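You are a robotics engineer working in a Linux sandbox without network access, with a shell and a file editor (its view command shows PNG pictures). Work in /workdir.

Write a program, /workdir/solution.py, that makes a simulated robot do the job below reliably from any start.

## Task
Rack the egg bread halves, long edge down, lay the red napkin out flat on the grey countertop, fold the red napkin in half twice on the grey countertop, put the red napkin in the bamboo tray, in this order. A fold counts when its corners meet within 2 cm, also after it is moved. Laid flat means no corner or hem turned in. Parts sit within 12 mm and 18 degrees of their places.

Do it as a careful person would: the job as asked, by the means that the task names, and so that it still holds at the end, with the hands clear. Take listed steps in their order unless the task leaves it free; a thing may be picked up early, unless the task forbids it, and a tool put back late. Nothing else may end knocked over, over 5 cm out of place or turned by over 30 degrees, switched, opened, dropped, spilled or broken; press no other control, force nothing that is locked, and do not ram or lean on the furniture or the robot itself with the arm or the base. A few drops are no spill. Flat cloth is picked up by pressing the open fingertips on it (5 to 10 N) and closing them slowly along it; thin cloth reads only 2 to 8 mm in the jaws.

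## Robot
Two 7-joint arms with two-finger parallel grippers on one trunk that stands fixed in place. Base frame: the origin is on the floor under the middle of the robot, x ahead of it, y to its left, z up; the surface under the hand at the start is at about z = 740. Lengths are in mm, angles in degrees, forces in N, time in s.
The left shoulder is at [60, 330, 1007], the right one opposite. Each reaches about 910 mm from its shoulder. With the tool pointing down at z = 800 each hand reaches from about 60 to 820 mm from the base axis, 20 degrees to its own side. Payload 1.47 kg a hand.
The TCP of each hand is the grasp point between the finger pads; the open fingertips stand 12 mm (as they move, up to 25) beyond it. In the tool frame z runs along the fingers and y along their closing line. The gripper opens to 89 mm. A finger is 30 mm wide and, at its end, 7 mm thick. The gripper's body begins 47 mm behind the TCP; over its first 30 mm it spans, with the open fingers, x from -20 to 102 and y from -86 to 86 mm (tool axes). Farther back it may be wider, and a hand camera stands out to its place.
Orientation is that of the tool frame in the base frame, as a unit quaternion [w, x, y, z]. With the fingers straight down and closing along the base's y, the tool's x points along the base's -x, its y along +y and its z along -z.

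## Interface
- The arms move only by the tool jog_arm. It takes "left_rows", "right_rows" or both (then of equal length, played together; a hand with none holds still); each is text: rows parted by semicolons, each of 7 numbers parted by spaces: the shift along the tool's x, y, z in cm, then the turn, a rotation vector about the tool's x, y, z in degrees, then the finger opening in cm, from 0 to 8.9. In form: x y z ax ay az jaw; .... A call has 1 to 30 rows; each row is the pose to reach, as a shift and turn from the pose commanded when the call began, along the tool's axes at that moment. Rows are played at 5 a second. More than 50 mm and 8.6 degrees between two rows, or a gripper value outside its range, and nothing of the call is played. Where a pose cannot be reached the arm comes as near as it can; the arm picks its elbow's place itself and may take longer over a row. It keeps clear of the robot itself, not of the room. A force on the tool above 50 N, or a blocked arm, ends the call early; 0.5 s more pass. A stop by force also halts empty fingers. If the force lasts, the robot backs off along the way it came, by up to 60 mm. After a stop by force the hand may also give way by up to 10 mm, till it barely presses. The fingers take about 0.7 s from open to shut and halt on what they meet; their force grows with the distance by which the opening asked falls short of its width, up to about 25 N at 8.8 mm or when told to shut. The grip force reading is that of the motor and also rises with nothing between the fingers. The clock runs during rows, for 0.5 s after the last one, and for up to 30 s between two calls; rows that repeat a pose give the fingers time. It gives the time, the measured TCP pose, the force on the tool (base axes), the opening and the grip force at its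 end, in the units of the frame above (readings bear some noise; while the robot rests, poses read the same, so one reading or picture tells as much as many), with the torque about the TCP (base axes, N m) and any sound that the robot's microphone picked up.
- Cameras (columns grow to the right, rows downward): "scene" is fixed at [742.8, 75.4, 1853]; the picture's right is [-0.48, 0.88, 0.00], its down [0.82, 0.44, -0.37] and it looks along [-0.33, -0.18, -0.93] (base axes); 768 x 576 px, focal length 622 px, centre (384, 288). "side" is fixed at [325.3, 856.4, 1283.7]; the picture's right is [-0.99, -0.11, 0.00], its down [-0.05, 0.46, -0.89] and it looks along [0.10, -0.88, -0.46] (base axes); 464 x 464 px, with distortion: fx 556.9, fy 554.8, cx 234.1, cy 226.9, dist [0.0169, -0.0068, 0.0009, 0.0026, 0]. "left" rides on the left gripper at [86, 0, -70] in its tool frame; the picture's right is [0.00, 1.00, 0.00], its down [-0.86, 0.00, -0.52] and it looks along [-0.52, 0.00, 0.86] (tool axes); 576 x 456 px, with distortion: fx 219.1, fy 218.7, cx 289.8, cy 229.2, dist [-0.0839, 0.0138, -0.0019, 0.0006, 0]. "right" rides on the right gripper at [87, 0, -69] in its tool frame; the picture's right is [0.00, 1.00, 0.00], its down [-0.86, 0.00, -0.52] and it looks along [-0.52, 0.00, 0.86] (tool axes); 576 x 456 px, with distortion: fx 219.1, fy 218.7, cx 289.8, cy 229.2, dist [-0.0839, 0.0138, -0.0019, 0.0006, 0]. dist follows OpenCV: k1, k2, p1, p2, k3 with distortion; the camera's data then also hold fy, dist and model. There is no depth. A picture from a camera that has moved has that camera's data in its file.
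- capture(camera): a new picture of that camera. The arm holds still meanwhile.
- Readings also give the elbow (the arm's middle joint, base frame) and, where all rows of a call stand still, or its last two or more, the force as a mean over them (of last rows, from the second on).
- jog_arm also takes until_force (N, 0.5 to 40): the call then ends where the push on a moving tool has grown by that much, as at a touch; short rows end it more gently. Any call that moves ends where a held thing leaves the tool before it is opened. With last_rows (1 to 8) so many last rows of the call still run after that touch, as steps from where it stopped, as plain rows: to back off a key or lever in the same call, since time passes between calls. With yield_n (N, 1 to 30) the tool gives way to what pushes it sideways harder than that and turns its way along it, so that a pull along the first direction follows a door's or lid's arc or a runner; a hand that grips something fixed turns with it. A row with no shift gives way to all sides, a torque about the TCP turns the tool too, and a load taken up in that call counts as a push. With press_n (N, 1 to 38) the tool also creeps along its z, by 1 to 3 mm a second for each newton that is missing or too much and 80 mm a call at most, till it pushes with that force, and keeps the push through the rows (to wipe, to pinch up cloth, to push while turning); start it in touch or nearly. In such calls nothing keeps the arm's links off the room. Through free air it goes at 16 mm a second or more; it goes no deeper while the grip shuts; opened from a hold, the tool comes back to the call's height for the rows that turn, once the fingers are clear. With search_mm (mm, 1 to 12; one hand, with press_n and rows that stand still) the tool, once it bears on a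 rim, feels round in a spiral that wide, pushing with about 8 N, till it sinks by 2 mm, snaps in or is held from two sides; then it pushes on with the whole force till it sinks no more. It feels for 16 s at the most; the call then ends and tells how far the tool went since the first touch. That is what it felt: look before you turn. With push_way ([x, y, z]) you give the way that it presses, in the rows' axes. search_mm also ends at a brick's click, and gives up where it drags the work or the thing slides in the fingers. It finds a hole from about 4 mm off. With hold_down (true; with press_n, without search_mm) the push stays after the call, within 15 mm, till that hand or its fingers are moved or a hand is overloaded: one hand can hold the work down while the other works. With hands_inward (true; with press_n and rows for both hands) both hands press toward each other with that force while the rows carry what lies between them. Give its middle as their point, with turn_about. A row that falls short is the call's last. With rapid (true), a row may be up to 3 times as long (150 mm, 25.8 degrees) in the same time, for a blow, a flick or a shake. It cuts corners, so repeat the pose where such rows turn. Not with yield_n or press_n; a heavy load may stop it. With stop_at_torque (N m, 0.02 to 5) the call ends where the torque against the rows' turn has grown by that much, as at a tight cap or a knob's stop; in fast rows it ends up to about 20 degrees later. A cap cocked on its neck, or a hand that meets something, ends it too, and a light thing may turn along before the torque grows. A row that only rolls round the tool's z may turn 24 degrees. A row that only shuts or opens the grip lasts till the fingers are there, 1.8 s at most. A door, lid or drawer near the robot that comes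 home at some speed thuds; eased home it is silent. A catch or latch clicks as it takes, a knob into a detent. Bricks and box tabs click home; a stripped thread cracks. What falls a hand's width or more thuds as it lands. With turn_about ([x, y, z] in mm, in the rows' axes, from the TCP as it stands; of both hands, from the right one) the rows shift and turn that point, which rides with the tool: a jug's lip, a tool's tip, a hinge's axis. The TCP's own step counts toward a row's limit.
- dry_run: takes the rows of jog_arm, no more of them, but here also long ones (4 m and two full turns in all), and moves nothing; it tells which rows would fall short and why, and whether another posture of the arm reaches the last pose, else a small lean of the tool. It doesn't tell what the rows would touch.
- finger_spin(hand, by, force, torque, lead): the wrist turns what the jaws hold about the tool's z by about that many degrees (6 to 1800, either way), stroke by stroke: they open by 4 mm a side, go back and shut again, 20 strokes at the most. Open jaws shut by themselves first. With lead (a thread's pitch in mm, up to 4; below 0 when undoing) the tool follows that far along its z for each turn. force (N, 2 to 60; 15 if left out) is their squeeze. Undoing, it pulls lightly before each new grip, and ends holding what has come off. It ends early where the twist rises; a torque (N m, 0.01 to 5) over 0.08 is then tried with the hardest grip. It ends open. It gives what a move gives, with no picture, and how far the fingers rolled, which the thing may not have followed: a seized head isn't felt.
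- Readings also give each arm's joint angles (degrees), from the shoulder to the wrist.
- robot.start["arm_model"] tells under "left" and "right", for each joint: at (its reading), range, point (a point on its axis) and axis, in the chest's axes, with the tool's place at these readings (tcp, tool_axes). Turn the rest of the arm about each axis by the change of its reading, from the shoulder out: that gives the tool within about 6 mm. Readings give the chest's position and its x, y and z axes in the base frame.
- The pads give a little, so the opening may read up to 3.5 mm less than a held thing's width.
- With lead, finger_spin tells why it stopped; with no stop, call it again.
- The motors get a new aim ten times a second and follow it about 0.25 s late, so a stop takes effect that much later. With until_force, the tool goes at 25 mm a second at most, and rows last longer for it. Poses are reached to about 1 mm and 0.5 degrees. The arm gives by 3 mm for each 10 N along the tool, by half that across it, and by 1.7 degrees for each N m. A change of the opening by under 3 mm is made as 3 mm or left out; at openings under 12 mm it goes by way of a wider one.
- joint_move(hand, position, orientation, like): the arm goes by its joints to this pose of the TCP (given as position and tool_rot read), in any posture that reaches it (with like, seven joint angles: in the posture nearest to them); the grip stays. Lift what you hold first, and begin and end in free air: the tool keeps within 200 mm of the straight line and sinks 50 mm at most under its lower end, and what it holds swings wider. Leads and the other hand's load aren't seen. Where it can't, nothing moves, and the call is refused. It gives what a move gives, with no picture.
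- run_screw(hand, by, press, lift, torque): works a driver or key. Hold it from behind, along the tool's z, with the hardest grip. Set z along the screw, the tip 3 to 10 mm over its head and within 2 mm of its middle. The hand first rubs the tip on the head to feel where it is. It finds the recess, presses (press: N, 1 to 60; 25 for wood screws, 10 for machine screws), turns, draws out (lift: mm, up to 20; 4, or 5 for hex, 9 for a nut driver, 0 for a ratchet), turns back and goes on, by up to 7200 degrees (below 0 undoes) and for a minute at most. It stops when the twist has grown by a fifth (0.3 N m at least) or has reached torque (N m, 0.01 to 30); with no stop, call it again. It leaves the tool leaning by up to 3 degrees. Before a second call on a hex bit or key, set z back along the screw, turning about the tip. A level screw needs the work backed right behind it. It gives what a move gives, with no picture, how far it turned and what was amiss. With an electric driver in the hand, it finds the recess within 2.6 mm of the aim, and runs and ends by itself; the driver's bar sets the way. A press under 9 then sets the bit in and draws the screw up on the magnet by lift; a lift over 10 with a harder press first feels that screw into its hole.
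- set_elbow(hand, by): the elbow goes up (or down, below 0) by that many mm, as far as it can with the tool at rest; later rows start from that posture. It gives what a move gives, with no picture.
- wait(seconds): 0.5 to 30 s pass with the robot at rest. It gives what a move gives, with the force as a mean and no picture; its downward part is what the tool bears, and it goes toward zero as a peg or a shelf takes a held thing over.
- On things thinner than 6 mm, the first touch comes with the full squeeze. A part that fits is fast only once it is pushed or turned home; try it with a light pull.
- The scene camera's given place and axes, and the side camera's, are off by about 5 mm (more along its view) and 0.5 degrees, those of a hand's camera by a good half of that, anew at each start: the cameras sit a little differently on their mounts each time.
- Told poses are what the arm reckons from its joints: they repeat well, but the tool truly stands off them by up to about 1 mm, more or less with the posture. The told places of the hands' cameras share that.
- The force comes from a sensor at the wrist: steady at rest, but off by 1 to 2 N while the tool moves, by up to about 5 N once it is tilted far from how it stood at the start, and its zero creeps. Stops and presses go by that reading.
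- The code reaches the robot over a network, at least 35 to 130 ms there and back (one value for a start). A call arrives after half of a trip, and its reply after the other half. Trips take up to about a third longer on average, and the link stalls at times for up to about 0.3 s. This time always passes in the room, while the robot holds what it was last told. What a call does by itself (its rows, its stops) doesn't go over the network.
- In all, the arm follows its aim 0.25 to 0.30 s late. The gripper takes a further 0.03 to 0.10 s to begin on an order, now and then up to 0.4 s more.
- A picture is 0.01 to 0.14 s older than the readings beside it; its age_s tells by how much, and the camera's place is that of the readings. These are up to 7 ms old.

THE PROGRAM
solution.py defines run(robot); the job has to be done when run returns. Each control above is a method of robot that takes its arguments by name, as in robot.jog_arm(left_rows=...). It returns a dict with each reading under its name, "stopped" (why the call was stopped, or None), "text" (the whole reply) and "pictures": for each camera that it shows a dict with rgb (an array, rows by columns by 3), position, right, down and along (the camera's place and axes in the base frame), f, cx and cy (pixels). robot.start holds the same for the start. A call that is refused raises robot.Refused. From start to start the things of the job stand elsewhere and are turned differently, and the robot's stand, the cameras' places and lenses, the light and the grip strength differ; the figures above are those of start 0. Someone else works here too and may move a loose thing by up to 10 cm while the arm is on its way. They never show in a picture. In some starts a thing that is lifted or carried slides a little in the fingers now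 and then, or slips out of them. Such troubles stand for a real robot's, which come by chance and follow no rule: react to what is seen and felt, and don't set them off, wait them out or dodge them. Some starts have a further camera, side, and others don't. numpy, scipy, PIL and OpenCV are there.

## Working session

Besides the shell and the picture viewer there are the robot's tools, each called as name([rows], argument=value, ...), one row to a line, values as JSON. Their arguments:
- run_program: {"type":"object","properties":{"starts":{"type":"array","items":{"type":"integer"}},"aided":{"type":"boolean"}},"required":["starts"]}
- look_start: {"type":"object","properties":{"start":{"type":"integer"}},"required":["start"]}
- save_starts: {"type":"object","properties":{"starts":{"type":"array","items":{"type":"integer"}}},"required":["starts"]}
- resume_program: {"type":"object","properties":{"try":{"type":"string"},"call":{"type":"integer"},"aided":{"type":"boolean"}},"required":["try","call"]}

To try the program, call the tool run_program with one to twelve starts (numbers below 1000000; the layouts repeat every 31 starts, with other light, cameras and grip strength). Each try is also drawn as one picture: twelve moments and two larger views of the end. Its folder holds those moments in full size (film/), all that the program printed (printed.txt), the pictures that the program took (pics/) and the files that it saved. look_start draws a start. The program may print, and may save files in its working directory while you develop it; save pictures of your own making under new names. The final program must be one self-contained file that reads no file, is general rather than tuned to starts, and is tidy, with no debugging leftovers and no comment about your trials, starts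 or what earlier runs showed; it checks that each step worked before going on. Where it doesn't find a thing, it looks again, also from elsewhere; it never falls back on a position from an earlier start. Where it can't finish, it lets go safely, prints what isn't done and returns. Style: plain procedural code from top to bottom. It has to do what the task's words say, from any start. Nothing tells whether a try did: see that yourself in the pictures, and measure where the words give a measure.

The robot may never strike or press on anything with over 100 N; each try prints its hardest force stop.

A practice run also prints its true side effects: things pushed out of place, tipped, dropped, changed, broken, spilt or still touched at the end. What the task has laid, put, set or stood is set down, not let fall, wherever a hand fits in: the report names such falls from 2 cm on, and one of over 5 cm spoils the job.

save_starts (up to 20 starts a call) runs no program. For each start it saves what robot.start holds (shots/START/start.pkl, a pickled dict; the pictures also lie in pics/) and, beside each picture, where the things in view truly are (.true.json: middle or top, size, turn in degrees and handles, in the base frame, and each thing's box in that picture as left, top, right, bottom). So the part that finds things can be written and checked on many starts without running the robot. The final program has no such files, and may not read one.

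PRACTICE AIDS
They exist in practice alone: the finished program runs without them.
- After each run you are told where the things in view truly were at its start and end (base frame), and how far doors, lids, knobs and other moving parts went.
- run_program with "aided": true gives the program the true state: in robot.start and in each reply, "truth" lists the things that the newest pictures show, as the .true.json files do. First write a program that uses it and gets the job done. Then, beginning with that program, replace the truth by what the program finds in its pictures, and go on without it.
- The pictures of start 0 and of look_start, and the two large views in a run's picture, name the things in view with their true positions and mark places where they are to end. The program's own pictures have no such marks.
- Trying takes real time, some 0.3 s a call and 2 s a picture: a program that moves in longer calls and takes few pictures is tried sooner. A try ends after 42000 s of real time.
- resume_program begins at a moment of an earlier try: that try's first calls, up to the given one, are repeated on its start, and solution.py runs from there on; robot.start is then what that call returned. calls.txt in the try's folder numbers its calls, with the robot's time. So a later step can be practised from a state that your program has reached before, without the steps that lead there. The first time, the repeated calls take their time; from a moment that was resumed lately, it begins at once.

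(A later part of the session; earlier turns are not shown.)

run_program(starts=[32,33,34,36,38,41,45,47,51,56,39,42], aided=true)

```text
start 32: the program ran to its end; ended at 306 s after 145 calls; force stops 0; side effects: none; picture: runs/029_start32/film.png
truly, at the start (base frame, mm): toast rack middle [621.0, -436.0, 761.0], turned 73.0 degrees; egg bread half middle [324.0, -228.0, 748.0], turned 98.0 degrees; egg bread half middle [421.0, -214.0, 748.0], turned -92.0 degrees; egg bread half middle [563.0, -163.0, 748.0], turned -90.0 degrees; egg bread half middle [652.0, -291.0, 748.0], turned -59.0 degrees; red napkin middle [562.0, 29.0, 755.0], its own corners [[536.0, -14.0, 741.0], [471.0, -16.0, 756.0], [493.0, 132.0, 741.0], [649.0, 20.0, 741.0]], 32% lying open; grey countertop top [598.0, 203.0, 740.0], turned 90.0 degrees; napkin tray top [400.0, -410.0, 745.0], turned -90.0 degrees; bamboo tray middle [400.0, -410.0, 755.0], turned -90.0 degrees
truly, at the end (base frame, mm): toast rack middle [621.0, -436.0, 761.0], turned 73.0 degrees; egg bread half middle [324.0, -228.0, 748.0], turned 98.0 degrees; egg bread half middle [421.0, -214.0, 748.0], turned -92.0 degrees; egg bread half middle [563.0, -163.0, 748.0], turned -90.0 degrees; egg bread half middle [652.0, -291.0, 748.0], turned -59.0 degrees; red napkin middle [520.0, 47.0, 741.0], its own corners [[694.0, -116.0, 743.0], [361.0, -129.0, 741.0], [345.0, 204.0, 748.0], [649.0, 185.0, 741.0]], 99% lying open; grey countertop top [598.0, 203.0, 740.0], turned 90.0 degrees; napkin tray top [400.0, -410.0, 745.0], turned -90.0 degrees; bamboo tray middle [400.0, -410.0, 755.0], turned -90.0 degrees
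view 0.32 [84]
  pair 1 1
  grips 1.9 1.9
  gap 154 188 1.9 1.9
view 0.87 [89, 87, 77]
  pair -1 2
  grips 1.9 1.9
  gap 243 240 1.9 1.9
view 0.93 [88, 87]
  pair -1 2
  again [0.0]
  grips 1.9 1.9
  gap 260 258 1.9 1.9
view 0.98 [88, 87]
  pair 1 1
  again [0.0]
  again [0.0]
  grips 1.9 1.9
  gap 222 222 1.9 1.9
view 0.93 [89, 86, 81]
  pair -1 2
  grips 1.9 1.9
  gap 249 240 1.9 1.9
view 0.99 [89, 89, 89]
  pair -1 2
  again [0.0]
  grips 1.6 1.9
  gap 271 274 1.6 1.9
EXC Trouble('the napkin does not lie flat') [('run', 1420), ('main', 1430), ('flatten', 1187)]

start 33: the program ran to its end; ended at 253 s after 133 calls; force stops 0; side effects: none; picture: runs/029_start33/film.png
truly, at the start (base frame, mm): toast rack middle [723.0, -414.0, 761.0], turned 27.0 degrees; egg bread half middle [360.0, -208.0, 748.0], turned 59.0 degrees; egg bread half middle [456.0, -247.0, 748.0], turned 84.0 degrees; egg bread half middle [708.0, -230.0, 748.0], turned -76.0 degrees; egg bread half middle [554.0, -209.0, 748.0], turned 19.0 degrees; red napkin middle [571.0, -47.0, 754.0], its own corners [[523.0, -76.0, 740.0], [475.0, -7.0, 741.0], [631.0, 27.0, 747.0], [643.0, -168.0, 741.0]], 36% lying open; grey countertop top [648.0, 153.0, 740.0], turned 90.0 degrees; napkin tray top [496.0, -435.0, 745.0], turned -86.0 degrees; bamboo tray middle [496.0, -435.0, 755.0], turned -86.0 degrees
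truly, at the end (base frame, mm): toast rack middle [723.0, -414.0, 761.0], turned 27.0 degrees; egg bread half middle [360.0, -208.0, 748.0], turned 59.0 degrees; egg bread half middle [456.0, -247.0, 748.0], turned 84.0 degrees; egg bread half middle [708.0, -230.0, 748.0], turned -76.0 degrees; egg bread half middle [554.0, -209.0, 748.0], turned 19.0 degrees; red napkin middle [498.0, -437.0, 750.0], its own corners [[407.0, -373.0, 746.0], [403.0, -378.0, 751.0], [428.0, -357.0, 746.0], [420.0, -361.0, 747.0]], 26% lying open; grey countertop top [648.0, 153.0, 740.0], turned 90.0 degrees; napkin tray top [496.0, -435.0, 745.0], turned -86.0 degrees; bamboo tray middle [496.0, -435.0, 755.0], turned -86.0 degrees
view 0.36 [88]
  pair 1 1
  grips 2.0 2.0
  gap 146 151 2.0 2.0
view 0.71 [88, 88, 74]
  pair -1 2
  grips 2.0 2.0
  gap 248 241 2.0 2.0
view 0.99 [89, 88, 87, 86]
  aim right (0.9, [2.0, 2.0])
  aim left (0.9, [1.0, -0.0])
  grips 2.0 2.0
half 340 172 [0.87, 0.83] true [2, 6]
  aim left (0.9, [4.0, -2.0])
  M 11 50 2.0
  aim left (0.88, [-1.0, 1.0])
  M 6 50 2.0
  aim left (0.87, [-3.0, 2.0])
  M 17 50 4.8
  E 2.8 4.8 [[571,201,741],[570,197,745],[558,-88,742],[562,-87,741]]
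quarter 177 169 true 14 [[613,58,742],[611,55,746],[605,47,741],[606,54,741]]
  edge 4.0
  tray [-3.  3.] 0 0.83
  hang 4.0 [[602,-56,814],[591,-35,815],[601,-71,814],[599,-70,811]]
TRAY 33 [[407,-373,746],[403,-378,751],[428,-357,746],[420,-361,747]] [ 4. -5.] 767.0

start 34: the program ran to its end; ended at 198 s after 102 calls; force stops 0; side effects: none; picture: runs/029_start34/film.png
truly, at the start (base frame, mm): toast rack middle [643.0, -430.0, 761.0], turned 127.0 degrees; egg bread half middle [313.0, -189.0, 748.0], turned -99.0 degrees; egg bread half middle [408.0, -180.0, 748.0], turned -85.0 degrees; egg bread half middle [528.0, -209.0, 748.0], turned -68.0 degrees; egg bread half middle [773.0, -177.0, 748.0], turned -26.0 degrees; red napkin middle [534.0, -13.0, 755.0], its own corners [[507.0, -57.0, 741.0], [440.0, -12.0, 755.0], [468.0, 53.0, 741.0], [662.0, -64.0, 741.0]], 30% lying open; grey countertop top [598.0, 203.0, 740.0], turned 90.0 degrees; napkin tray top [420.0, -406.0, 745.0], turned -88.0 degrees; bamboo tray middle [420.0, -406.0, 755.0], turned -88.0 degrees
truly, at the end (base frame, mm): toast rack middle [643.0, -430.0, 761.0], turned 127.0 degrees; egg bread half middle [313.0, -189.0, 748.0], turned -99.0 degrees; egg bread half middle [408.0, -180.0, 748.0], turned -85.0 degrees; egg bread half middle [528.0, -209.0, 748.0], turned -68.0 degrees; egg bread half middle [773.0, -177.0, 748.0], turned -26.0 degrees; red napkin middle [463.0, 54.0, 743.0], its own corners [[519.0, -117.0, 745.0], [517.0, -118.0, 741.0], [549.0, 216.0, 741.0], [552.0, 205.0, 742.0]], 48% lying open; grey countertop top [598.0, 203.0, 740.0], turned 90.0 degrees; napkin tray top [420.0, -406.0, 745.0], turned -88.0 degrees
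view 0.3 [90]
  pair 1 1
  grips 2.0 2.0
  gap 145 190 2.0 2.0
view 0.84 [90, 83]
  pair 1 2
  grips 2.4 2.4
  gap 244 239 2.0 2.0
view 0.99 [90, 87, 86, 84]
  aim right (0.9, [-2.0, 1.0])
  aim left (0.89, [1.0, -1.0])
  grips 2.0 2.0
half 340 170 [0.89, 0.75] true [7, 7]
  aim left (0.75, [6.0, 0.0])
  M 6 50 2.0
  aim left (0.82, [0.0, 4.0])
  M 11 44 2.0
  aim left (0.83, [-2.0, 5.0])
  M 17 50 2.4
no fold 2

start 36: the program ran to its end; ended at 186 s after 93 calls; force stops 0; side effects: none; picture: runs/029_start36/film.png
truly, at the start (base frame, mm): toast rack middle [615.0, -469.0, 761.0], turned 153.0 degrees; egg bread half middle [290.0, -273.0, 748.0], turned -6.0 degrees; egg bread half middle [304.0, -159.0, 748.0], turned -178.0 degrees; egg bread half middle [506.0, -292.0, 748.0], turned -176.0 degrees; egg bread half middle [687.0, -312.0, 748.0], turned 112.0 degrees; red napkin middle [478.0, -71.0, 757.0], its own corners [[436.0, -106.0, 741.0], [381.0, -45.0, 750.0], [435.0, 17.0, 741.0], [585.0, -149.0, 741.0]], 32% lying open; grey countertop top [548.0, 153.0, 740.0], turned 90.0 degrees; napkin tray top [369.0, -458.0, 745.0], turned -91.0 degrees; bamboo tray middle [369.0, -458.0, 755.0], turned -91.0 degrees
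truly, at the end (base frame, mm): toast rack middle [615.0, -469.0, 761.0], turned 153.0 degrees; egg bread half middle [290.0, -273.0, 748.0], turned -6.0 degrees; egg bread half middle [304.0, -159.0, 748.0], turned -178.0 degrees; egg bread half middle [506.0, -292.0, 748.0], turned -176.0 degrees; egg bread half middle [687.0, -312.0, 748.0], turned 112.0 degrees; red napkin middle [378.0, -463.0, 755.0], its own corners [[315.0, -387.0, 746.0], [314.0, -387.0, 746.0], [304.0, -382.0, 746.0], [357.0, -393.0, 746.0]], 23% lying open; grey countertop top [548.0, 153.0, 740.0], turned 90.0 degrees; napkin tray top [370.0, -458.0, 745.0], turned -91.0 degrees; bamboo tray middle [370.0, -458.0, 755.0], turned -91.0 degrees
view 0.32 [90, 82]
  pair 1 2
  grips 2.1 2.1
  gap 168 239 2.1 2.1
view 0.97 [89, 88, 87, 85]
  aim right (0.9, [3.0, 1.0])
  aim left (0.87, [0.0, -5.0])
  grips 2.1 2.1
half 340 170 [0.85, 0.87] true [4, 6]
  aim left (0.89, [1.0, 1.0])
  M 17 50 3.9
  E 3.9 3.9 [[527,-77,741],[532,190,741],[532,195,742],[530,-75,742]]
quarter 171 171 true 17 [[564,47,742],[563,55,741],[564,54,743],[567,38,741]]
  edge 3.9
  tray [2. 1.] 0 0.64
  hang 3.9 [[530,-87,807],[528,-79,804],[538,-78,812],[532,-96,808]]
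TRAY 54 [[315,-387,746],[314,-387,746],[304,-382,746],[357,-393,746]] [ 7. -6.] 778.0

start 38: the program ran to its end; ended at 238 s after 117 calls; force stops 0; side effects: none; picture: runs/029_start38/film.png
truly, at the start (base frame, mm): toast rack middle [823.0, -426.0, 761.0], turned 41.0 degrees; egg bread half middle [359.0, -239.0, 748.0], turned -83.0 degrees; egg bread half middle [472.0, -265.0, 748.0], turned -86.0 degrees; egg bread half middle [754.0, -176.0, 748.0], turned 57.0 degrees; egg bread half middle [576.0, -264.0, 748.0], turned -101.0 degrees; red napkin middle [531.0, -44.0, 757.0], its own corners [[488.0, -86.0, 741.0], [437.0, 0.0, 755.0], [553.0, 21.0, 741.0], [614.0, -151.0, 741.0]], 33% lying open; grey countertop top [648.0, 153.0, 740.0], turned 90.0 degrees; napkin tray top [458.0, -453.0, 745.0], turned -90.0 degrees; bamboo tray middle [458.0, -453.0, 755.0], turned -90.0 degrees
truly, at the end (base frame, mm): toast rack middle [823.0, -426.0, 761.0], turned 41.0 degrees; egg bread half middle [359.0, -239.0, 748.0], turned -83.0 degrees; egg bread half middle [472.0, -265.0, 748.0], turned -86.0 degrees; egg bread half middle [754.0, -176.0, 748.0], turned 57.0 degrees; egg bread half middle [576.0, -264.0, 748.0], turned -101.0 degrees; red napkin middle [463.0, -451.0, 752.0], its own corners [[381.0, -378.0, 746.0], [372.0, -388.0, 746.0], [376.0, -377.0, 747.0], [429.0, -383.0, 746.0]], 24% lying open; grey countertop top [648.0, 153.0, 740.0], turned 90.0 degrees; napkin tray top [458.0, -453.0, 745.0], turned -90.0 degrees; bamboo tray middle [458.0, -453.0, 755.0], turned -90.0 degrees
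view 0.33 [89, 74]
  pair 1 1
  grips 2.0 4.0
  gap 128 136 2.0 1.6
view 0.56 [89, 89, 84, 81]
  pair 1 2
  grips 2.0 2.0
  gap 191 240 2.0 2.0
view 1.0 [89, 87, 86, 85]
  aim right (0.91, [0.0, -0.0])
  aim left (0.9, [-2.0, -3.0])
  grips 2.0 2.0
half 340 170 [0.88, 0.87] true [2, 4]
  aim left (0.89, [-2.0, 0.0])
  M 11 50 2.8
  E 3.2 2.8 [[542,-73,741],[543,190,741],[544,192,742],[544,-71,742]]
quarter 172 172 true 15 [[583,42,741],[584,43,742],[586,41,742],[587,28,741]]
  edge 3.6
  tray [1. 2.] 0 0.84
  hang 3.6 [[542,-102,805],[541,-86,802],[553,-99,813],[548,-115,810]]
TRAY 57 [[381,-378,746],[372,-388,746],[376,-377,747],[429,-383,746]] [ 4. -0.] 772.0

start 41: the program ran to its end; ended at 291 s after 144 calls; force stops 0; side effects: none; picture: runs/029_start41/film.png
truly, at the start (base frame, mm): toast rack middle [804.0, -589.0, 761.0], turned 140.0 degrees; egg bread half middle [385.0, -418.0, 748.0], turned 98.0 degrees; egg bread half middle [464.0, -395.0, 748.0], turned -88.0 degrees; egg bread half middle [544.0, -447.0, 748.0], turned -75.0 degrees; egg bread half middle [775.0, -396.0, 748.0], turned 89.0 degrees; red napkin middle [585.0, -252.0, 754.0], its own corners [[555.0, -289.0, 741.0], [491.0, -232.0, 744.0], [554.0, -147.0, 741.0], [716.0, -321.0, 741.0]], 36% lying open; grey countertop top [648.0, -47.0, 740.0], turned 90.0 degrees; napkin tray top [450.0, -660.0, 745.0], turned -90.0 degrees; bamboo tray middle [450.0, -660.0, 755.0], turned -90.0 degrees
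truly, at the end (base frame, mm): toast rack middle [804.0, -589.0, 761.0], turned 140.0 degrees; egg bread half middle [385.0, -418.0, 748.0], turned 98.0 degrees; egg bread half middle [464.0, -395.0, 748.0], turned -88.0 degrees; egg bread half middle [544.0, -447.0, 748.0], turned -75.0 degrees; egg bread half middle [775.0, -396.0, 748.0], turned 89.0 degrees; red napkin middle [455.0, -666.0, 758.0], its own corners [[390.0, -585.0, 746.0], [372.0, -601.0, 746.0], [395.0, -592.0, 749.0], [415.0, -592.0, 746.0]], 23% lying open; grey countertop top [648.0, -47.0, 740.0], turned 90.0 degrees; napkin tray top [450.0, -660.0, 745.0], turned -90.0 degrees; bamboo tray middle [450.0, -660.0, 755.0], turned -90.0 degrees
view 0.36 [86]
  pair 1 1
  grips 2.1 2.1
  gap 174 185 2.1 2.1
view 0.87 [89, 88, 83]
  pair 1 2
  grips 2.1 2.1
  gap 208 203 2.1 2.1
view 0.9 [88, 87, 87]
  pair -1 2
  grips 2.1 2.1
  gap 243 238 2.1 2.1
view 0.99 [89, 88, 87, 86]
  aim right (0.92, [1.0, 1.0])
  aim left (0.86, [-1.0, 1.0])
  grips 2.1 2.1
half 340 169 [0.8, 0.87] true [3, 7]
  aim left (0.89, [0.0, -1.0])
  M 6 50 2.3
  aim left (0.86, [-0.0, -1.0])
  M 11 44 2.7
  E 9.7 2.7 [[534,-81,741],[537,187,741],[535,189,741],[534,-74,742]]
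quarter 175 172 true 20 [[577,49,741],[574,49,742],[574,44,744],[581,30,741]]
  edge 4.0
  tray [-0.  3.] 0 0.89
  hang 4.0 [[533,-93,801],[531,-74,801],[535,-86,812],[540,-105,809]]
TRAY 44 [[390,-585,746],[372,-601,746],[395,-592,749],[415,-592,746]] [ 5. -9.] 787.0

start 45: the program ran to its end; ended at 288 s after 138 calls; force stops 0; side effects: none; picture: runs/029_start45/film.png
truly, at the start (base frame, mm): toast rack middle [720.0, -510.0, 761.0], turned 109.0 degrees; egg bread half middle [408.0, -196.0, 748.0], turned -106.0 degrees; egg bread half middle [471.0, -319.0, 748.0], turned -91.0 degrees; egg bread half middle [556.0, -340.0, 748.0], turned -64.0 degrees; egg bread half middle [776.0, -282.0, 748.0], turned -122.0 degrees; red napkin middle [622.0, -168.0, 760.0], its own corners [[588.0, -197.0, 740.0], [532.0, -127.0, 745.0], [662.0, -79.0, 774.0], [733.0, -246.0, 749.0]], 24% lying open; grey countertop top [648.0, 53.0, 740.0], turned 90.0 degrees; napkin tray top [466.0, -557.0, 745.0], turned -95.0 degrees; bamboo tray middle [466.0, -557.0, 755.0], turned -95.0 degrees
truly, at the end (base frame, mm): toast rack middle [720.0, -510.0, 761.0], turned 109.0 degrees; egg bread half middle [408.0, -196.0, 748.0], turned -106.0 degrees; egg bread half middle [471.0, -319.0, 748.0], turned -91.0 degrees; egg bread half middle [556.0, -340.0, 748.0], turned -64.0 degrees; egg bread half middle [776.0, -282.0, 748.0], turned -122.0 degrees; red napkin middle [470.0, -551.0, 758.0], its own corners [[393.0, -508.0, 746.0], [389.0, -490.0, 749.0], [392.0, -482.0, 752.0], [429.0, -544.0, 747.0]], 22% lying open; grey countertop top [648.0, 53.0, 740.0], turned 90.0 degrees; napkin tray top [466.0, -557.0, 745.0], turned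 -95.0 degrees; bamboo tray middle [466.0, -557.0, 755.0], turned -95.0 degrees
view 0.24 [78]
  pair 1 1
  grips 2.9 1.5
  gap 176 228 2.9 1.5
view 0.79 [89, 88, 87]
  pair -1 2
  again [0.0]
  grips 2.0 2.0
  gap 259 257 2.0 2.0
view 0.98 [88, 88, 88, 78]
  pair 1 2
  grips 2.0 3.5
  gap 243 237 2.0 2.0
view 0.99 [89, 89, 85, 84]
  aim right (0.92, [2.0, 0.0])
  aim left (0.87, [1.0, -3.0])
  grips 2.0 2.0
half 340 168 [0.85, 0.89] true [1, 2]
  aim left (0.89, [-4.0, -0.0])
  M 17 50 2.9
  E 3.3 2.9 [[553,-74,741],[553,189,741],[552,189,742],[553,-73,742]]
quarter 170 169 true 11 [[593,32,741],[594,35,741],[592,34,743],[592,24,741]]
  edge 3.5
  tray [-0.  2.] 0 0.8
  hang 3.5 [[542,-104,803],[544,-84,800],[544,-83,810],[549,-112,806]]
TRAY 72 [[393,-508,746],[389,-490,749],[392,-482,752],[429,-544,747]] [4. 4.] 784.0

start 47: the program ran to its end; ended at 340 s after 159 calls; force stops 0; side effects: none; picture: runs/029_start47/film.png
truly, at the start (base frame, mm): toast rack middle [684.0, -419.0, 761.0], turned -52.0 degrees; egg bread half middle [257.0, -259.0, 748.0], turned -157.0 degrees; egg bread half middle [353.0, -220.0, 748.0], turned -92.0 degrees; egg bread half middle [436.0, -233.0, 748.0], turned -83.0 degrees; egg bread half middle [647.0, -223.0, 748.0], turned 65.0 degrees; red napkin middle [443.0, 1.0, 761.0], its own corners [[414.0, -40.0, 741.0], [382.0, 42.0, 789.0], [391.0, 67.0, 751.0], [532.0, -49.0, 741.0]], 24% lying open; grey countertop top [548.0, 153.0, 740.0], turned 90.0 degrees; napkin tray top [340.0, -452.0, 745.0], turned -84.0 degrees; bamboo tray middle [340.0, -452.0, 755.0], turned -84.0 degrees
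truly, at the end (base frame, mm): toast rack middle [684.0, -419.0, 761.0], turned -52.0 degrees; egg bread half middle [257.0, -259.0, 748.0], turned -157.0 degrees; egg bread half middle [353.0, -220.0, 748.0], turned -92.0 degrees; egg bread half middle [436.0, -233.0, 748.0], turned -83.0 degrees; egg bread half middle [647.0, -223.0, 748.0], turned 65.0 degrees; red napkin middle [348.0, -449.0, 754.0], its own corners [[283.0, -382.0, 757.0], [259.0, -397.0, 750.0], [261.0, -382.0, 753.0], [308.0, -389.0, 746.0]], 25% lying open; grey countertop top [548.0, 153.0, 740.0], turned 90.0 degrees; napkin tray top [342.0, -451.0, 745.0], turned -84.0 degrees; bamboo tray middle [342.0, -451.0, 755.0], turned -84.0 degrees
view 0.24 [90, 75, 75]
  pair 1 1
  grips 4.3 1.9
  gap 145 253 1.9 1.9
view 0.88 [90, 87, 86]
  pair -1 2
  grips 4.3 1.9
  gap 246 240 1.9 1.9
view 0.96 [89, 87, 84]
  pair 1 2
  again [0.0]
  grips 1.6 1.9
  gap 270 272 1.6 1.9
view 0.98 [91, 89, 81, 79]
  pair 1 2
  grips 1.9 1.9
  gap 243 238 1.9 1.9
view 1.0 [90, 88, 86, 82]
  aim right (0.92, [-1.0, -0.0])
  aim left (0.89, [-1.0, -2.0])
  grips 1.9 1.9
half 340 170 [0.89, 0.87] true [3, 5]
  aim left (0.89, [-3.0, 0.0])
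  M 11 50 2.8
  E 2.8 2.8 [[526,-71,741],[530,192,741],[532,192,743],[532,-72,742]]
quarter 170 170 true 12 [[562,36,741],[569,41,742],[568,39,744],[568,29,741]]
  edge 3.7
  tray [ 3. -1.] 0 0.92
  hang 3.7 [[516,-96,805],[523,-76,800],[530,-84,810],[523,-113,805]]
TRAY 50 [[283,-382,757],[259,-397,750],[261,-382,753],[308,-389,746]] [5. 3.] 775.0

start 51: the program ran to its end; ended at 295 s after 144 calls; force stops 0; side effects: none; picture: runs/029_start51/film.png
truly, at the start (base frame, mm): toast rack middle [785.0, -358.0, 761.0], turned 85.0 degrees; egg bread half middle [404.0, -177.0, 748.0], turned 154.0 degrees; egg bread half middle [662.0, -407.0, 748.0], turned -94.0 degrees; egg bread half middle [720.0, -227.0, 748.0], turned -69.0 degrees; egg bread half middle [583.0, -195.0, 748.0], turned 95.0 degrees; red napkin middle [584.0, 16.0, 758.0], its own corners [[530.0, -11.0, 741.0], [502.0, 70.0, 743.0], [597.0, 100.0, 757.0], [670.0, -79.0, 741.0]], 24% lying open; grey countertop top [698.0, 203.0, 740.0], turned 90.0 degrees; napkin tray top [500.0, -410.0, 745.0], turned -90.0 degrees; bamboo tray middle [500.0, -410.0, 755.0], turned -90.0 degrees
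truly, at the end (base frame, mm): toast rack middle [785.0, -358.0, 761.0], turned 85.0 degrees; egg bread half middle [404.0, -177.0, 748.0], turned 154.0 degrees; egg bread half middle [662.0, -407.0, 748.0], turned -94.0 degrees; egg bread half middle [720.0, -227.0, 748.0], turned -69.0 degrees; egg bread half middle [518.0, -201.0, 748.0], turned 87.0 degrees; red napkin middle [564.0, 40.0, 742.0], its own corners [[722.0, -132.0, 741.0], [437.0, -28.0, 741.0], [396.0, 207.0, 741.0], [709.0, 178.0, 763.0]], 93% lying open; grey countertop top [698.0, 203.0, 740.0], turned 90.0 degrees; napkin tray top [500.0, -410.0, 745.0], turned -90.0 degrees; bamboo tray middle [500.0, -410.0, 755.0], turned -90.0 degrees
view 0.24 [88]
  pair 1 1
  again [0.0]
  grips 2.9 1.6
  gap 181 182 2.9 1.6
view 0.72 [90]
  pair -1 1
  again [0.0, 0.7]
  grips 2.0 2.0
  gap 174 176 2.0 2.0
view 0.69 []
  pair -1 0
  grips 2.0 2.0
  gap 240 227 2.0 2.0
view 0.8 [90]
  pair 1 1
  grips 2.0 2.0
  gap 157 152 2.0 2.0
view 0.8 [86]
  pair 1 1
  again [0.0]
  grips 2.0 2.0
  gap 139 136 2.0 2.0
view 0.73 [85, 80]
  pair -1 1
  again [0.0]
  grips 2.0 2.0
  gap 208 211 2.0 2.0
EXC Trouble('the napkin does not lie flat') [('run', 1420), ('main', 1430), ('flatten', 1187)]

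start 56: the program ran to its end; ended at 259 s after 127 calls; force stops 0; side effects: none; picture: runs/029_start56/film.png
truly, at the start (base frame, mm): toast rack middle [585.0, -844.0, 761.0], turned 97.0 degrees; egg bread half middle [272.0, -542.0, 748.0], turned -81.0 degrees; egg bread half middle [351.0, -627.0, 748.0], turned -88.0 degrees; egg bread half middle [762.0, -501.0, 748.0], turned -46.0 degrees; egg bread half middle [536.0, -639.0, 748.0], turned 30.0 degrees; red napkin middle [470.0, -405.0, 757.0], its own corners [[414.0, -424.0, 741.0], [382.0, -362.0, 757.0], [480.0, -279.0, 741.0], [555.0, -511.0, 741.0]], 34% lying open; grey countertop top [548.0, -247.0, 740.0], turned 90.0 degrees; napkin tray top [328.0, -866.0, 745.0], turned -91.0 degrees; bamboo tray middle [328.0, -866.0, 755.0], turned -91.0 degrees
truly, at the end (base frame, mm): toast rack middle [585.0, -844.0, 761.0], turned 97.0 degrees; egg bread half middle [272.0, -542.0, 748.0], turned -81.0 degrees; egg bread half middle [351.0, -627.0, 748.0], turned -88.0 degrees; egg bread half middle [762.0, -501.0, 748.0], turned -46.0 degrees; egg bread half middle [536.0, -639.0, 748.0], turned 30.0 degrees; red napkin middle [478.0, 60.0, 742.0], its own corners [[557.0, -110.0, 742.0], [553.0, -107.0, 741.0], [557.0, 224.0, 741.0], [558.0, 224.0, 742.0]], 51% lying open; grey countertop top [548.0, -247.0, 740.0], turned 90.0 degrees; napkin tray top [328.0, -866.0, 745.0], turned -91.0 degrees
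view 0.34 [86, 86]
  one hand right [ 479. -315.]
view 0.79 [89, 89, 88]
  pair 1 2
  grips 2.4 2.9
  gap 243 238 1.9 1.9
view 0.88 [89, 82]
  pair -1 1
  again [0.0]
  again [0.0]
  grips 1.9 1.9
  gap 224 224 1.9 1.9
view 0.96 [89, 85, 84, 74]
  pair 1 2
  grips 1.9 1.9
  gap 241 238 1.9 1.9
view 0.98 [88, 88, 87, 86]
  aim right (0.9, [-2.0, 2.0])
  aim left (0.89, [1.0, 2.0])
  grips 1.9 1.9
half 338 172 [0.9, 0.87] true [1, 5]
  aim left []
no fold 2

start 39: the program ran to its end; ended at 292 s after 140 calls; force stops 0; side effects: none; picture: runs/029_start39/film.png
truly, at the start (base frame, mm): toast rack middle [611.0, -381.0, 761.0], turned -178.0 degrees; egg bread half middle [331.0, -206.0, 748.0], turned 166.0 degrees; egg bread half middle [459.0, -200.0, 748.0], turned -136.0 degrees; egg bread half middle [738.0, -155.0, 748.0], turned 156.0 degrees; egg bread half middle [580.0, -207.0, 748.0], turned 5.0 degrees; red napkin middle [557.0, 8.0, 757.0], its own corners [[520.0, -34.0, 740.0], [456.0, 16.0, 741.0], [509.0, 130.0, 741.0], [670.0, -21.0, 741.0]], 30% lying open; grey countertop top [598.0, 203.0, 740.0], turned 90.0 degrees; napkin tray top [397.0, -398.0, 745.0], turned -94.0 degrees; bamboo tray middle [397.0, -398.0, 755.0], turned -94.0 degrees
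truly, at the end (base frame, mm): toast rack middle [611.0, -381.0, 761.0], turned -178.0 degrees; egg bread half middle [331.0, -206.0, 748.0], turned 166.0 degrees; egg bread half middle [459.0, -200.0, 748.0], turned -136.0 degrees; egg bread half middle [738.0, -155.0, 748.0], turned 156.0 degrees; egg bread half middle [580.0, -207.0, 748.0], turned 5.0 degrees; red napkin middle [517.0, 66.0, 742.0], its own corners [[693.0, -87.0, 742.0], [357.0, -100.0, 741.0], [341.0, 170.0, 741.0], [663.0, 172.0, 741.0]], 86% lying open; grey countertop top [598.0, 203.0, 740.0], turned 90.0 degrees; napkin tray top [397.0, -398.0, 745.0], turned -94.0 degrees; bamboo tray middle [397.0, -398.0, 755.0], turned -94.0 degrees
view 0.3 [89]
  pair 1 1
  grips 2.0 2.0
  gap 171 265 2.0 2.3
view 0.8 [89, 87]
  pair -1 2
  grips 2.0 2.0
  gap 244 241 2.0 2.0
view 0.96 [91, 89, 88]
  pair -1 2
  again [0.0]
  grips 2.0 2.0
  gap 260 258 2.0 2.0
view 0.98 [89, 87, 78]
  pair -1 2
  grips 2.0 3.5
  gap 250 244 2.0 2.0
view 0.96 [89, 88]
  pair 1 1
  grips 4.7 2.0
  gap 196 187 2.0 2.0
view 0.88 [88, 85, 85]
  pair -1 2
  again [0.0]
  grips 4.3 2.0
  gap 228 225 3.5 2.0
EXC Trouble('the napkin does not lie flat') [('run', 1420), ('main', 1430), ('flatten', 1187)]

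start 42: the program ran to its end; ended at 294 s after 142 calls; force stops 0; side effects: none; picture: runs/029_start42/film.png
truly, at the start (base frame, mm): toast rack middle [762.0, -439.0, 761.0], turned -61.0 degrees; egg bread half middle [372.0, -214.0, 748.0], turned 120.0 degrees; egg bread half middle [464.0, -220.0, 748.0], turned -91.0 degrees; egg bread half middle [567.0, -245.0, 748.0], turned 159.0 degrees; egg bread half middle [775.0, -256.0, 748.0], turned -46.0 degrees; red napkin middle [613.0, -35.0, 757.0], its own corners [[579.0, -70.0, 741.0], [512.0, -23.0, 756.0], [633.0, 72.0, 742.0], [723.0, -107.0, 743.0]], 34% lying open; grey countertop top [648.0, 153.0, 740.0], turned 90.0 degrees; napkin tray top [460.0, -450.0, 745.0], turned -93.0 degrees; bamboo tray middle [460.0, -450.0, 755.0], turned -93.0 degrees
truly, at the end (base frame, mm): toast rack middle [762.0, -439.0, 761.0], turned -61.0 degrees; egg bread half middle [372.0, -214.0, 748.0], turned 120.0 degrees; egg bread half middle [464.0, -220.0, 748.0], turned -91.0 degrees; egg bread half middle [567.0, -245.0, 748.0], turned 159.0 degrees; egg bread half middle [775.0, -256.0, 748.0], turned -46.0 degrees; red napkin middle [527.0, 56.0, 741.0], its own corners [[687.0, -118.0, 741.0], [365.0, -73.0, 741.0], [364.0, 220.0, 743.0], [693.0, 214.0, 743.0]], 97% lying open; grey countertop top [648.0, 153.0, 740.0], turned 90.0 degrees; napkin tray top [460.0, -450.0, 745.0], turned -93.0 degrees; bamboo tray middle [460.0, -450.0, 755.0], turned -93.0 degrees
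view 0.34 [84, 75]
  pair 1 2
  grips 1.8 2.1
  gap 175 205 1.8 2.1
view 0.87 [88, 85]
  pair -1 1
  grips 2.1 2.1
  gap 157 158 2.1 2.1
view 0.78 [90, 89, 80, 74]
  pair 1 2
  grips 2.1 2.1
  gap 242 237 2.1 2.1
view 0.92 [89, 88, 87, 86]
  pair 1 2
  again [0.0]
  grips 2.4 2.1
  gap 258 255 2.1 2.1
view 0.97 [90, 88, 85]
  pair -1 2
  again [0.0]
  grips 2.1 2.1
  gap 261 258 2.1 2.1
view 0.98 [87, 84, 79]
  pair -1 2
  again [0.0]
  grips 2.1 2.1
  gap 271 274 1.8 2.1
EXC Trouble('the napkin does not lie flat') [('run', 1420), ('main', 1430), ('flatten', 1187)]
```

```bash
cd /workdir; ls; ls src dev tools; wc -l src/*; cat tools/b.sh; cat src/a_motion.py
```

```text
__pycache__
dev
pics
runs
shots
solution.py
src
start0
tools
view
dev:
b1.py
b2.py
base0.py
d1.py
d2.py
d3.py
e1.py
e10.py
e11.py
e12.py
e13.py
e14.py
e15.py
e16.py
e2.py
e3.py
e4.py
e5.py
e6.py
e7.py
e8.py
e9.py
lib1.py
lib2.py

src:
a_motion.py
b_vision.py
c_bread.py
dev_log.py
e_eyes.py
f_cloth.py
g_folds.py

tools:
b.sh
colstat.py
crop.py
m.sh
mont.py
off.py
p.sh
views.py
vis.py
z.py
  240 src/a_motion.py
  311 src/b_vision.py
  321 src/c_bread.py
   51 src/dev_log.py
   96 src/e_eyes.py
  219 src/f_cloth.py
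  183 src/g_folds.py
 1421 total
#!/bin/bash
cd /workdir; cat src/[a-c]_*.py $(ls src/[e-y]_*.py 2>/dev/null) src/dev_log.py "$@" > solution.py; python3 -m py_compile solution.py && wc -l solution.py
import collections
import itertools
import math

import cv2
import numpy as np
from scipy import ndimage
from scipy.optimize import least_squares
from scipy.spatial.transform import Rotation

HANDS = ('left', 'right')
SIDES = {'left': 1, 'right': -1}
TABLE = 740.0
KEEP = float('nan')
UP = np.array([0.0, 0.0, 1.0])

BREAD = np.array([93.0, 49.0, 17.0])
PLATE = np.array([112.0, 128.0, 6.0])
HOOPS = 42.0
SLOTS = (39.0, 13.0, -13.0, -39.0)
TRAY = np.array([220.0, 220.0, 30.0])
SIDE = 330.0

now = {}
jaws = {}
greys = {}
mounts = {}
room = {}


class Trouble(Exception):
    """A step could not be done."""


# ---------------------------------------------------------------- geometry

def wrap(angle, period=360.0):
    return (angle + period / 2) % period - period / 2


def unit(angle):
    return np.array([math.cos(math.radians(angle)), math.sin(math.radians(angle))])


def heading(vector):
    return math.degrees(math.atan2(vector[1], vector[0]))


def length(vector):
    return float(np.linalg.norm(vector))


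def spot(xy, z):
    return np.array([xy[0], xy[1], z], float)


def level(yaw):
    """Axes with x along yaw and z up."""
    return Rotation.from_rotvec(UP * yaw, degrees=True).as_matrix()


def frame(yaw, lean=(0, 0)):
    """Tool axes: fingers down, camera toward yaw, then the wrist leant along lean (degrees)."""
    c, s = unit(yaw)
    upright = np.array([[c, s, 0], [s, -c, 0], [0, 0, -1]])
    return Rotation.from_rotvec([-lean[1], lean[0], 0], degrees=True).as_matrix() @ upright


def yaw_and_lean(axes):
    back = -axes[:, 2]
    tilt = math.degrees(math.atan2(length(back[:2]), back[2]))
    lean = back[:2] * tilt / max(length(back[:2]), 1e-9)
    upright = Rotation.from_rotvec([lean[1], -lean[0], 0], degrees=True).as_matrix() @ axes
    return heading(upright[:, 0]), lean


def tip_length(opening):
    """How far the fingertips stand beyond the TCP."""
    return math.sqrt(55 ** 2 - (opening / 2 - 8.5) ** 2) - 29.7


def shoulder(hand):
    return np.array(now['chest position']) + now['arm_model'][hand]['point'][0]


def slack(hand, point, lean=(0, 0)):
    """Reach that the arm has to spare at this pose (mm)."""
    along = frame(0, lean)[:, 2]
    wrist = np.asarray(point, float) - 247 * along - shoulder(hand)
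    axial = wrist @ along
    return 649 - math.hypot(axial, length(wrist - axial * along) - 76)


def outward(hand, point):
    return heading(np.asarray(point)[:2] - shoulder(hand)[:2])


def easy_yaw(hand, point, yaw):
    """Of the two yaws with the same closing line, the one farther from the wrist's stop."""
    base = outward(hand, point)
    return base + wrap(yaw - base, 180)


def reach_lean(hand, point, spare=25):
    """The least lean toward the shoulder that brings the point within reach."""
    toward = -unit(outward(hand, point))
    for tilt in range(0, 60, 2):
        if slack(hand, point, toward * tilt) >= spare:
            break
    return toward * tilt


def leans_to_reach(hand, tip, yaw, most_across):
    """The least leans, along yaw and across it, with which the fingertips get to a point; None if they cannot."""
    toward = -unit(outward(hand, tip))
    along, across = (way if way @ toward > 0 else -way for way in (unit(yaw), unit(yaw + 90)))
    for first, second in sorted(itertools.product(range(0, 50, 2), range(most_across + 1)), key=lambda t: t[0] + 4 * t[1]):
        lean = along * first + across * second
        if slack(hand, tip - 24 * frame(yaw, lean)[:, 2], lean) >= 10:
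            return along * first, across * second
    return None


# ---------------------------------------------------------------- motion

def note(reply):
    now.update({key: value for key, value in reply.items() if key != 'pictures' and value is not None})
    now['stopped'] = reply.get('stopped')
    return reply


def position(hand):
    return np.array(now[hand + '_position'], float)


def axes_of(hand):
    w, x, y, z = now[hand + '_tool_rot']
    return Rotation.from_quat([x, y, z, w]).as_matrix()


def opening(hand):
    return now[hand + '_opening']


def force(hand):
    return np.array(now[hand + '_force'], float)


def at(xy=(KEEP, KEEP), z=KEEP, yaw=KEEP, lean=(KEEP, KEEP), jaw=KEEP):
    """A waypoint; what is left out stays as it was."""
    return np.array([xy[0], xy[1], z, yaw, lean[0], lean[1], jaw], float)


def pose(point, axes=None, jaw=KEEP):
    """A waypoint from a point and tool axes."""
    return at(point, point[2], *(() if axes is None else yaw_and_lean(axes)), jaw=jaw)


def reaching(hand, xy, z, yaw=KEEP, lean=(0, 0), jaw=KEEP):
    """A waypoint, leant further toward the shoulder if it would be out of reach."""
    toward = -unit(outward(hand, xy))
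    more = next((tilt for tilt in range(0, 56, 2) if slack(hand, spot(xy, z), lean + toward * tilt) >= 14), 56)
    return at(xy, z, yaw, lean + toward * more, jaw)


def here(hand):
    return pose(position(hand), axes_of(hand), jaws[hand])


def play(robot, rows, **options):
    """Plays rows (mm and degrees, in tool axes) for one hand or both."""
    text = {hand + '_rows': '; '.join(' '.join(f'{v:.3f}' for v in np.multiply(row, [.1, .1, .1, 1, 1, 1, .1]))
                                     for row in rows[hand]) for hand in rows}
    note(robot.jog_arm(**text, **options))
    for hand in rows:
        jaws[hand] = rows[hand][-1][6]
    return not now['stopped']


def waypoints(hand, targets):
    """Fills in a hand's waypoints, with yaws that keep the wrist off its stop."""
    path = [here(hand)]
    base = outward(hand, path[0][:2])
    roll = now[hand + '_joint angles'][6] * SIDES[hand]
    path[0][3] = base + roll + wrap(path[0][3] - base - roll)
    for target in targets:
        point = np.where(np.isnan(target), path[-1], target)
        if not np.isnan(target[3]):
            base = outward(hand, point[:2])
            near = path[-1][3] + wrap(point[3] - path[-1][3])
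            point[3] = near if abs(near - base) < 185 else base + wrap(point[3] - base)
        path.append(point)
    return path


def move(robot, targets, step=45, turn=8, hold=0, **options):
    """Moves the hands together through their waypoints; False where the robot stopped on the way."""
    paths = {hand: waypoints(hand, np.atleast_2d(points)) for hand, points in targets.items()}
    poses = {hand: [] for hand in paths}
    for leg in range(len(next(iter(paths.values()))) - 1):
        spans = {hand: path[leg + 1] - path[leg] for hand, path in paths.items()}
        count = max(max(math.ceil(length(span[:3]) / step), math.ceil((abs(span[3]) + length(span[4:6])) / turn), 1)
                    for span in spans.values())
        for hand, path in paths.items():
            poses[hand] += [path[leg] + spans[hand] * k / count for k in range(1, count + 1)]
    for hand in poses:
        poses[hand] += [poses[hand][-1]] * hold
    for first in range(0, len(next(iter(poses.values()))), 30):
        rows = {}
        for hand in poses:
            start, axes = position(hand), axes_of(hand)
            rows[hand] = [[*(axes.T @ (pose[:3] - start)),
                           *Rotation.from_matrix(axes.T @ frame(pose[3], pose[4:6])).as_rotvec(degrees=True), pose[6]]
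                          for pose in poses[hand][first:first + 30]]
        try:
            if not play(robot, rows, **options):
                return False
        except robot.Refused:
            return False
    return all(length(position(hand) - paths[hand][-1][:3]) < 12 for hand in paths)


def dwell(robot, hands, rows=2, jaw=None, **options):
    """Rows in place, at a new opening if one is given."""
    return play(robot, {hand: [[0, 0, 0, 0, 0, 0, jaws[hand] if jaw is None else jaw]] * rows for hand in hands}, **options)


def repose(robot, hand, target):
    """Brings the arm to a waypoint by its joints, with the elbow up; the grip stays."""
    target = np.where(np.isnan(target), here(hand), target)
    x, y, z, w = Rotation.from_matrix(frame(target[3], target[4:6])).as_quat()
    side = SIDES[hand]
    swing = outward(hand, target)
    stretch = length(target[:2] + 4 * target[4:6] - shoulder(hand)[:2])
    like = [-side * swing, (stretch - 440) / 7, 0, min(200 - stretch / 6, 160), 0, 60, side * wrap(target[3] - swing)]
    try:
        note(robot.joint_move(hand=hand, position=target[:3].tolist(), orientation=[w, x, y, z], like=[float(v) for v in like]))
    except robot.Refused:
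        return move(robot, {hand: target})
    return length(position(hand) - target[:3]) < 12
```

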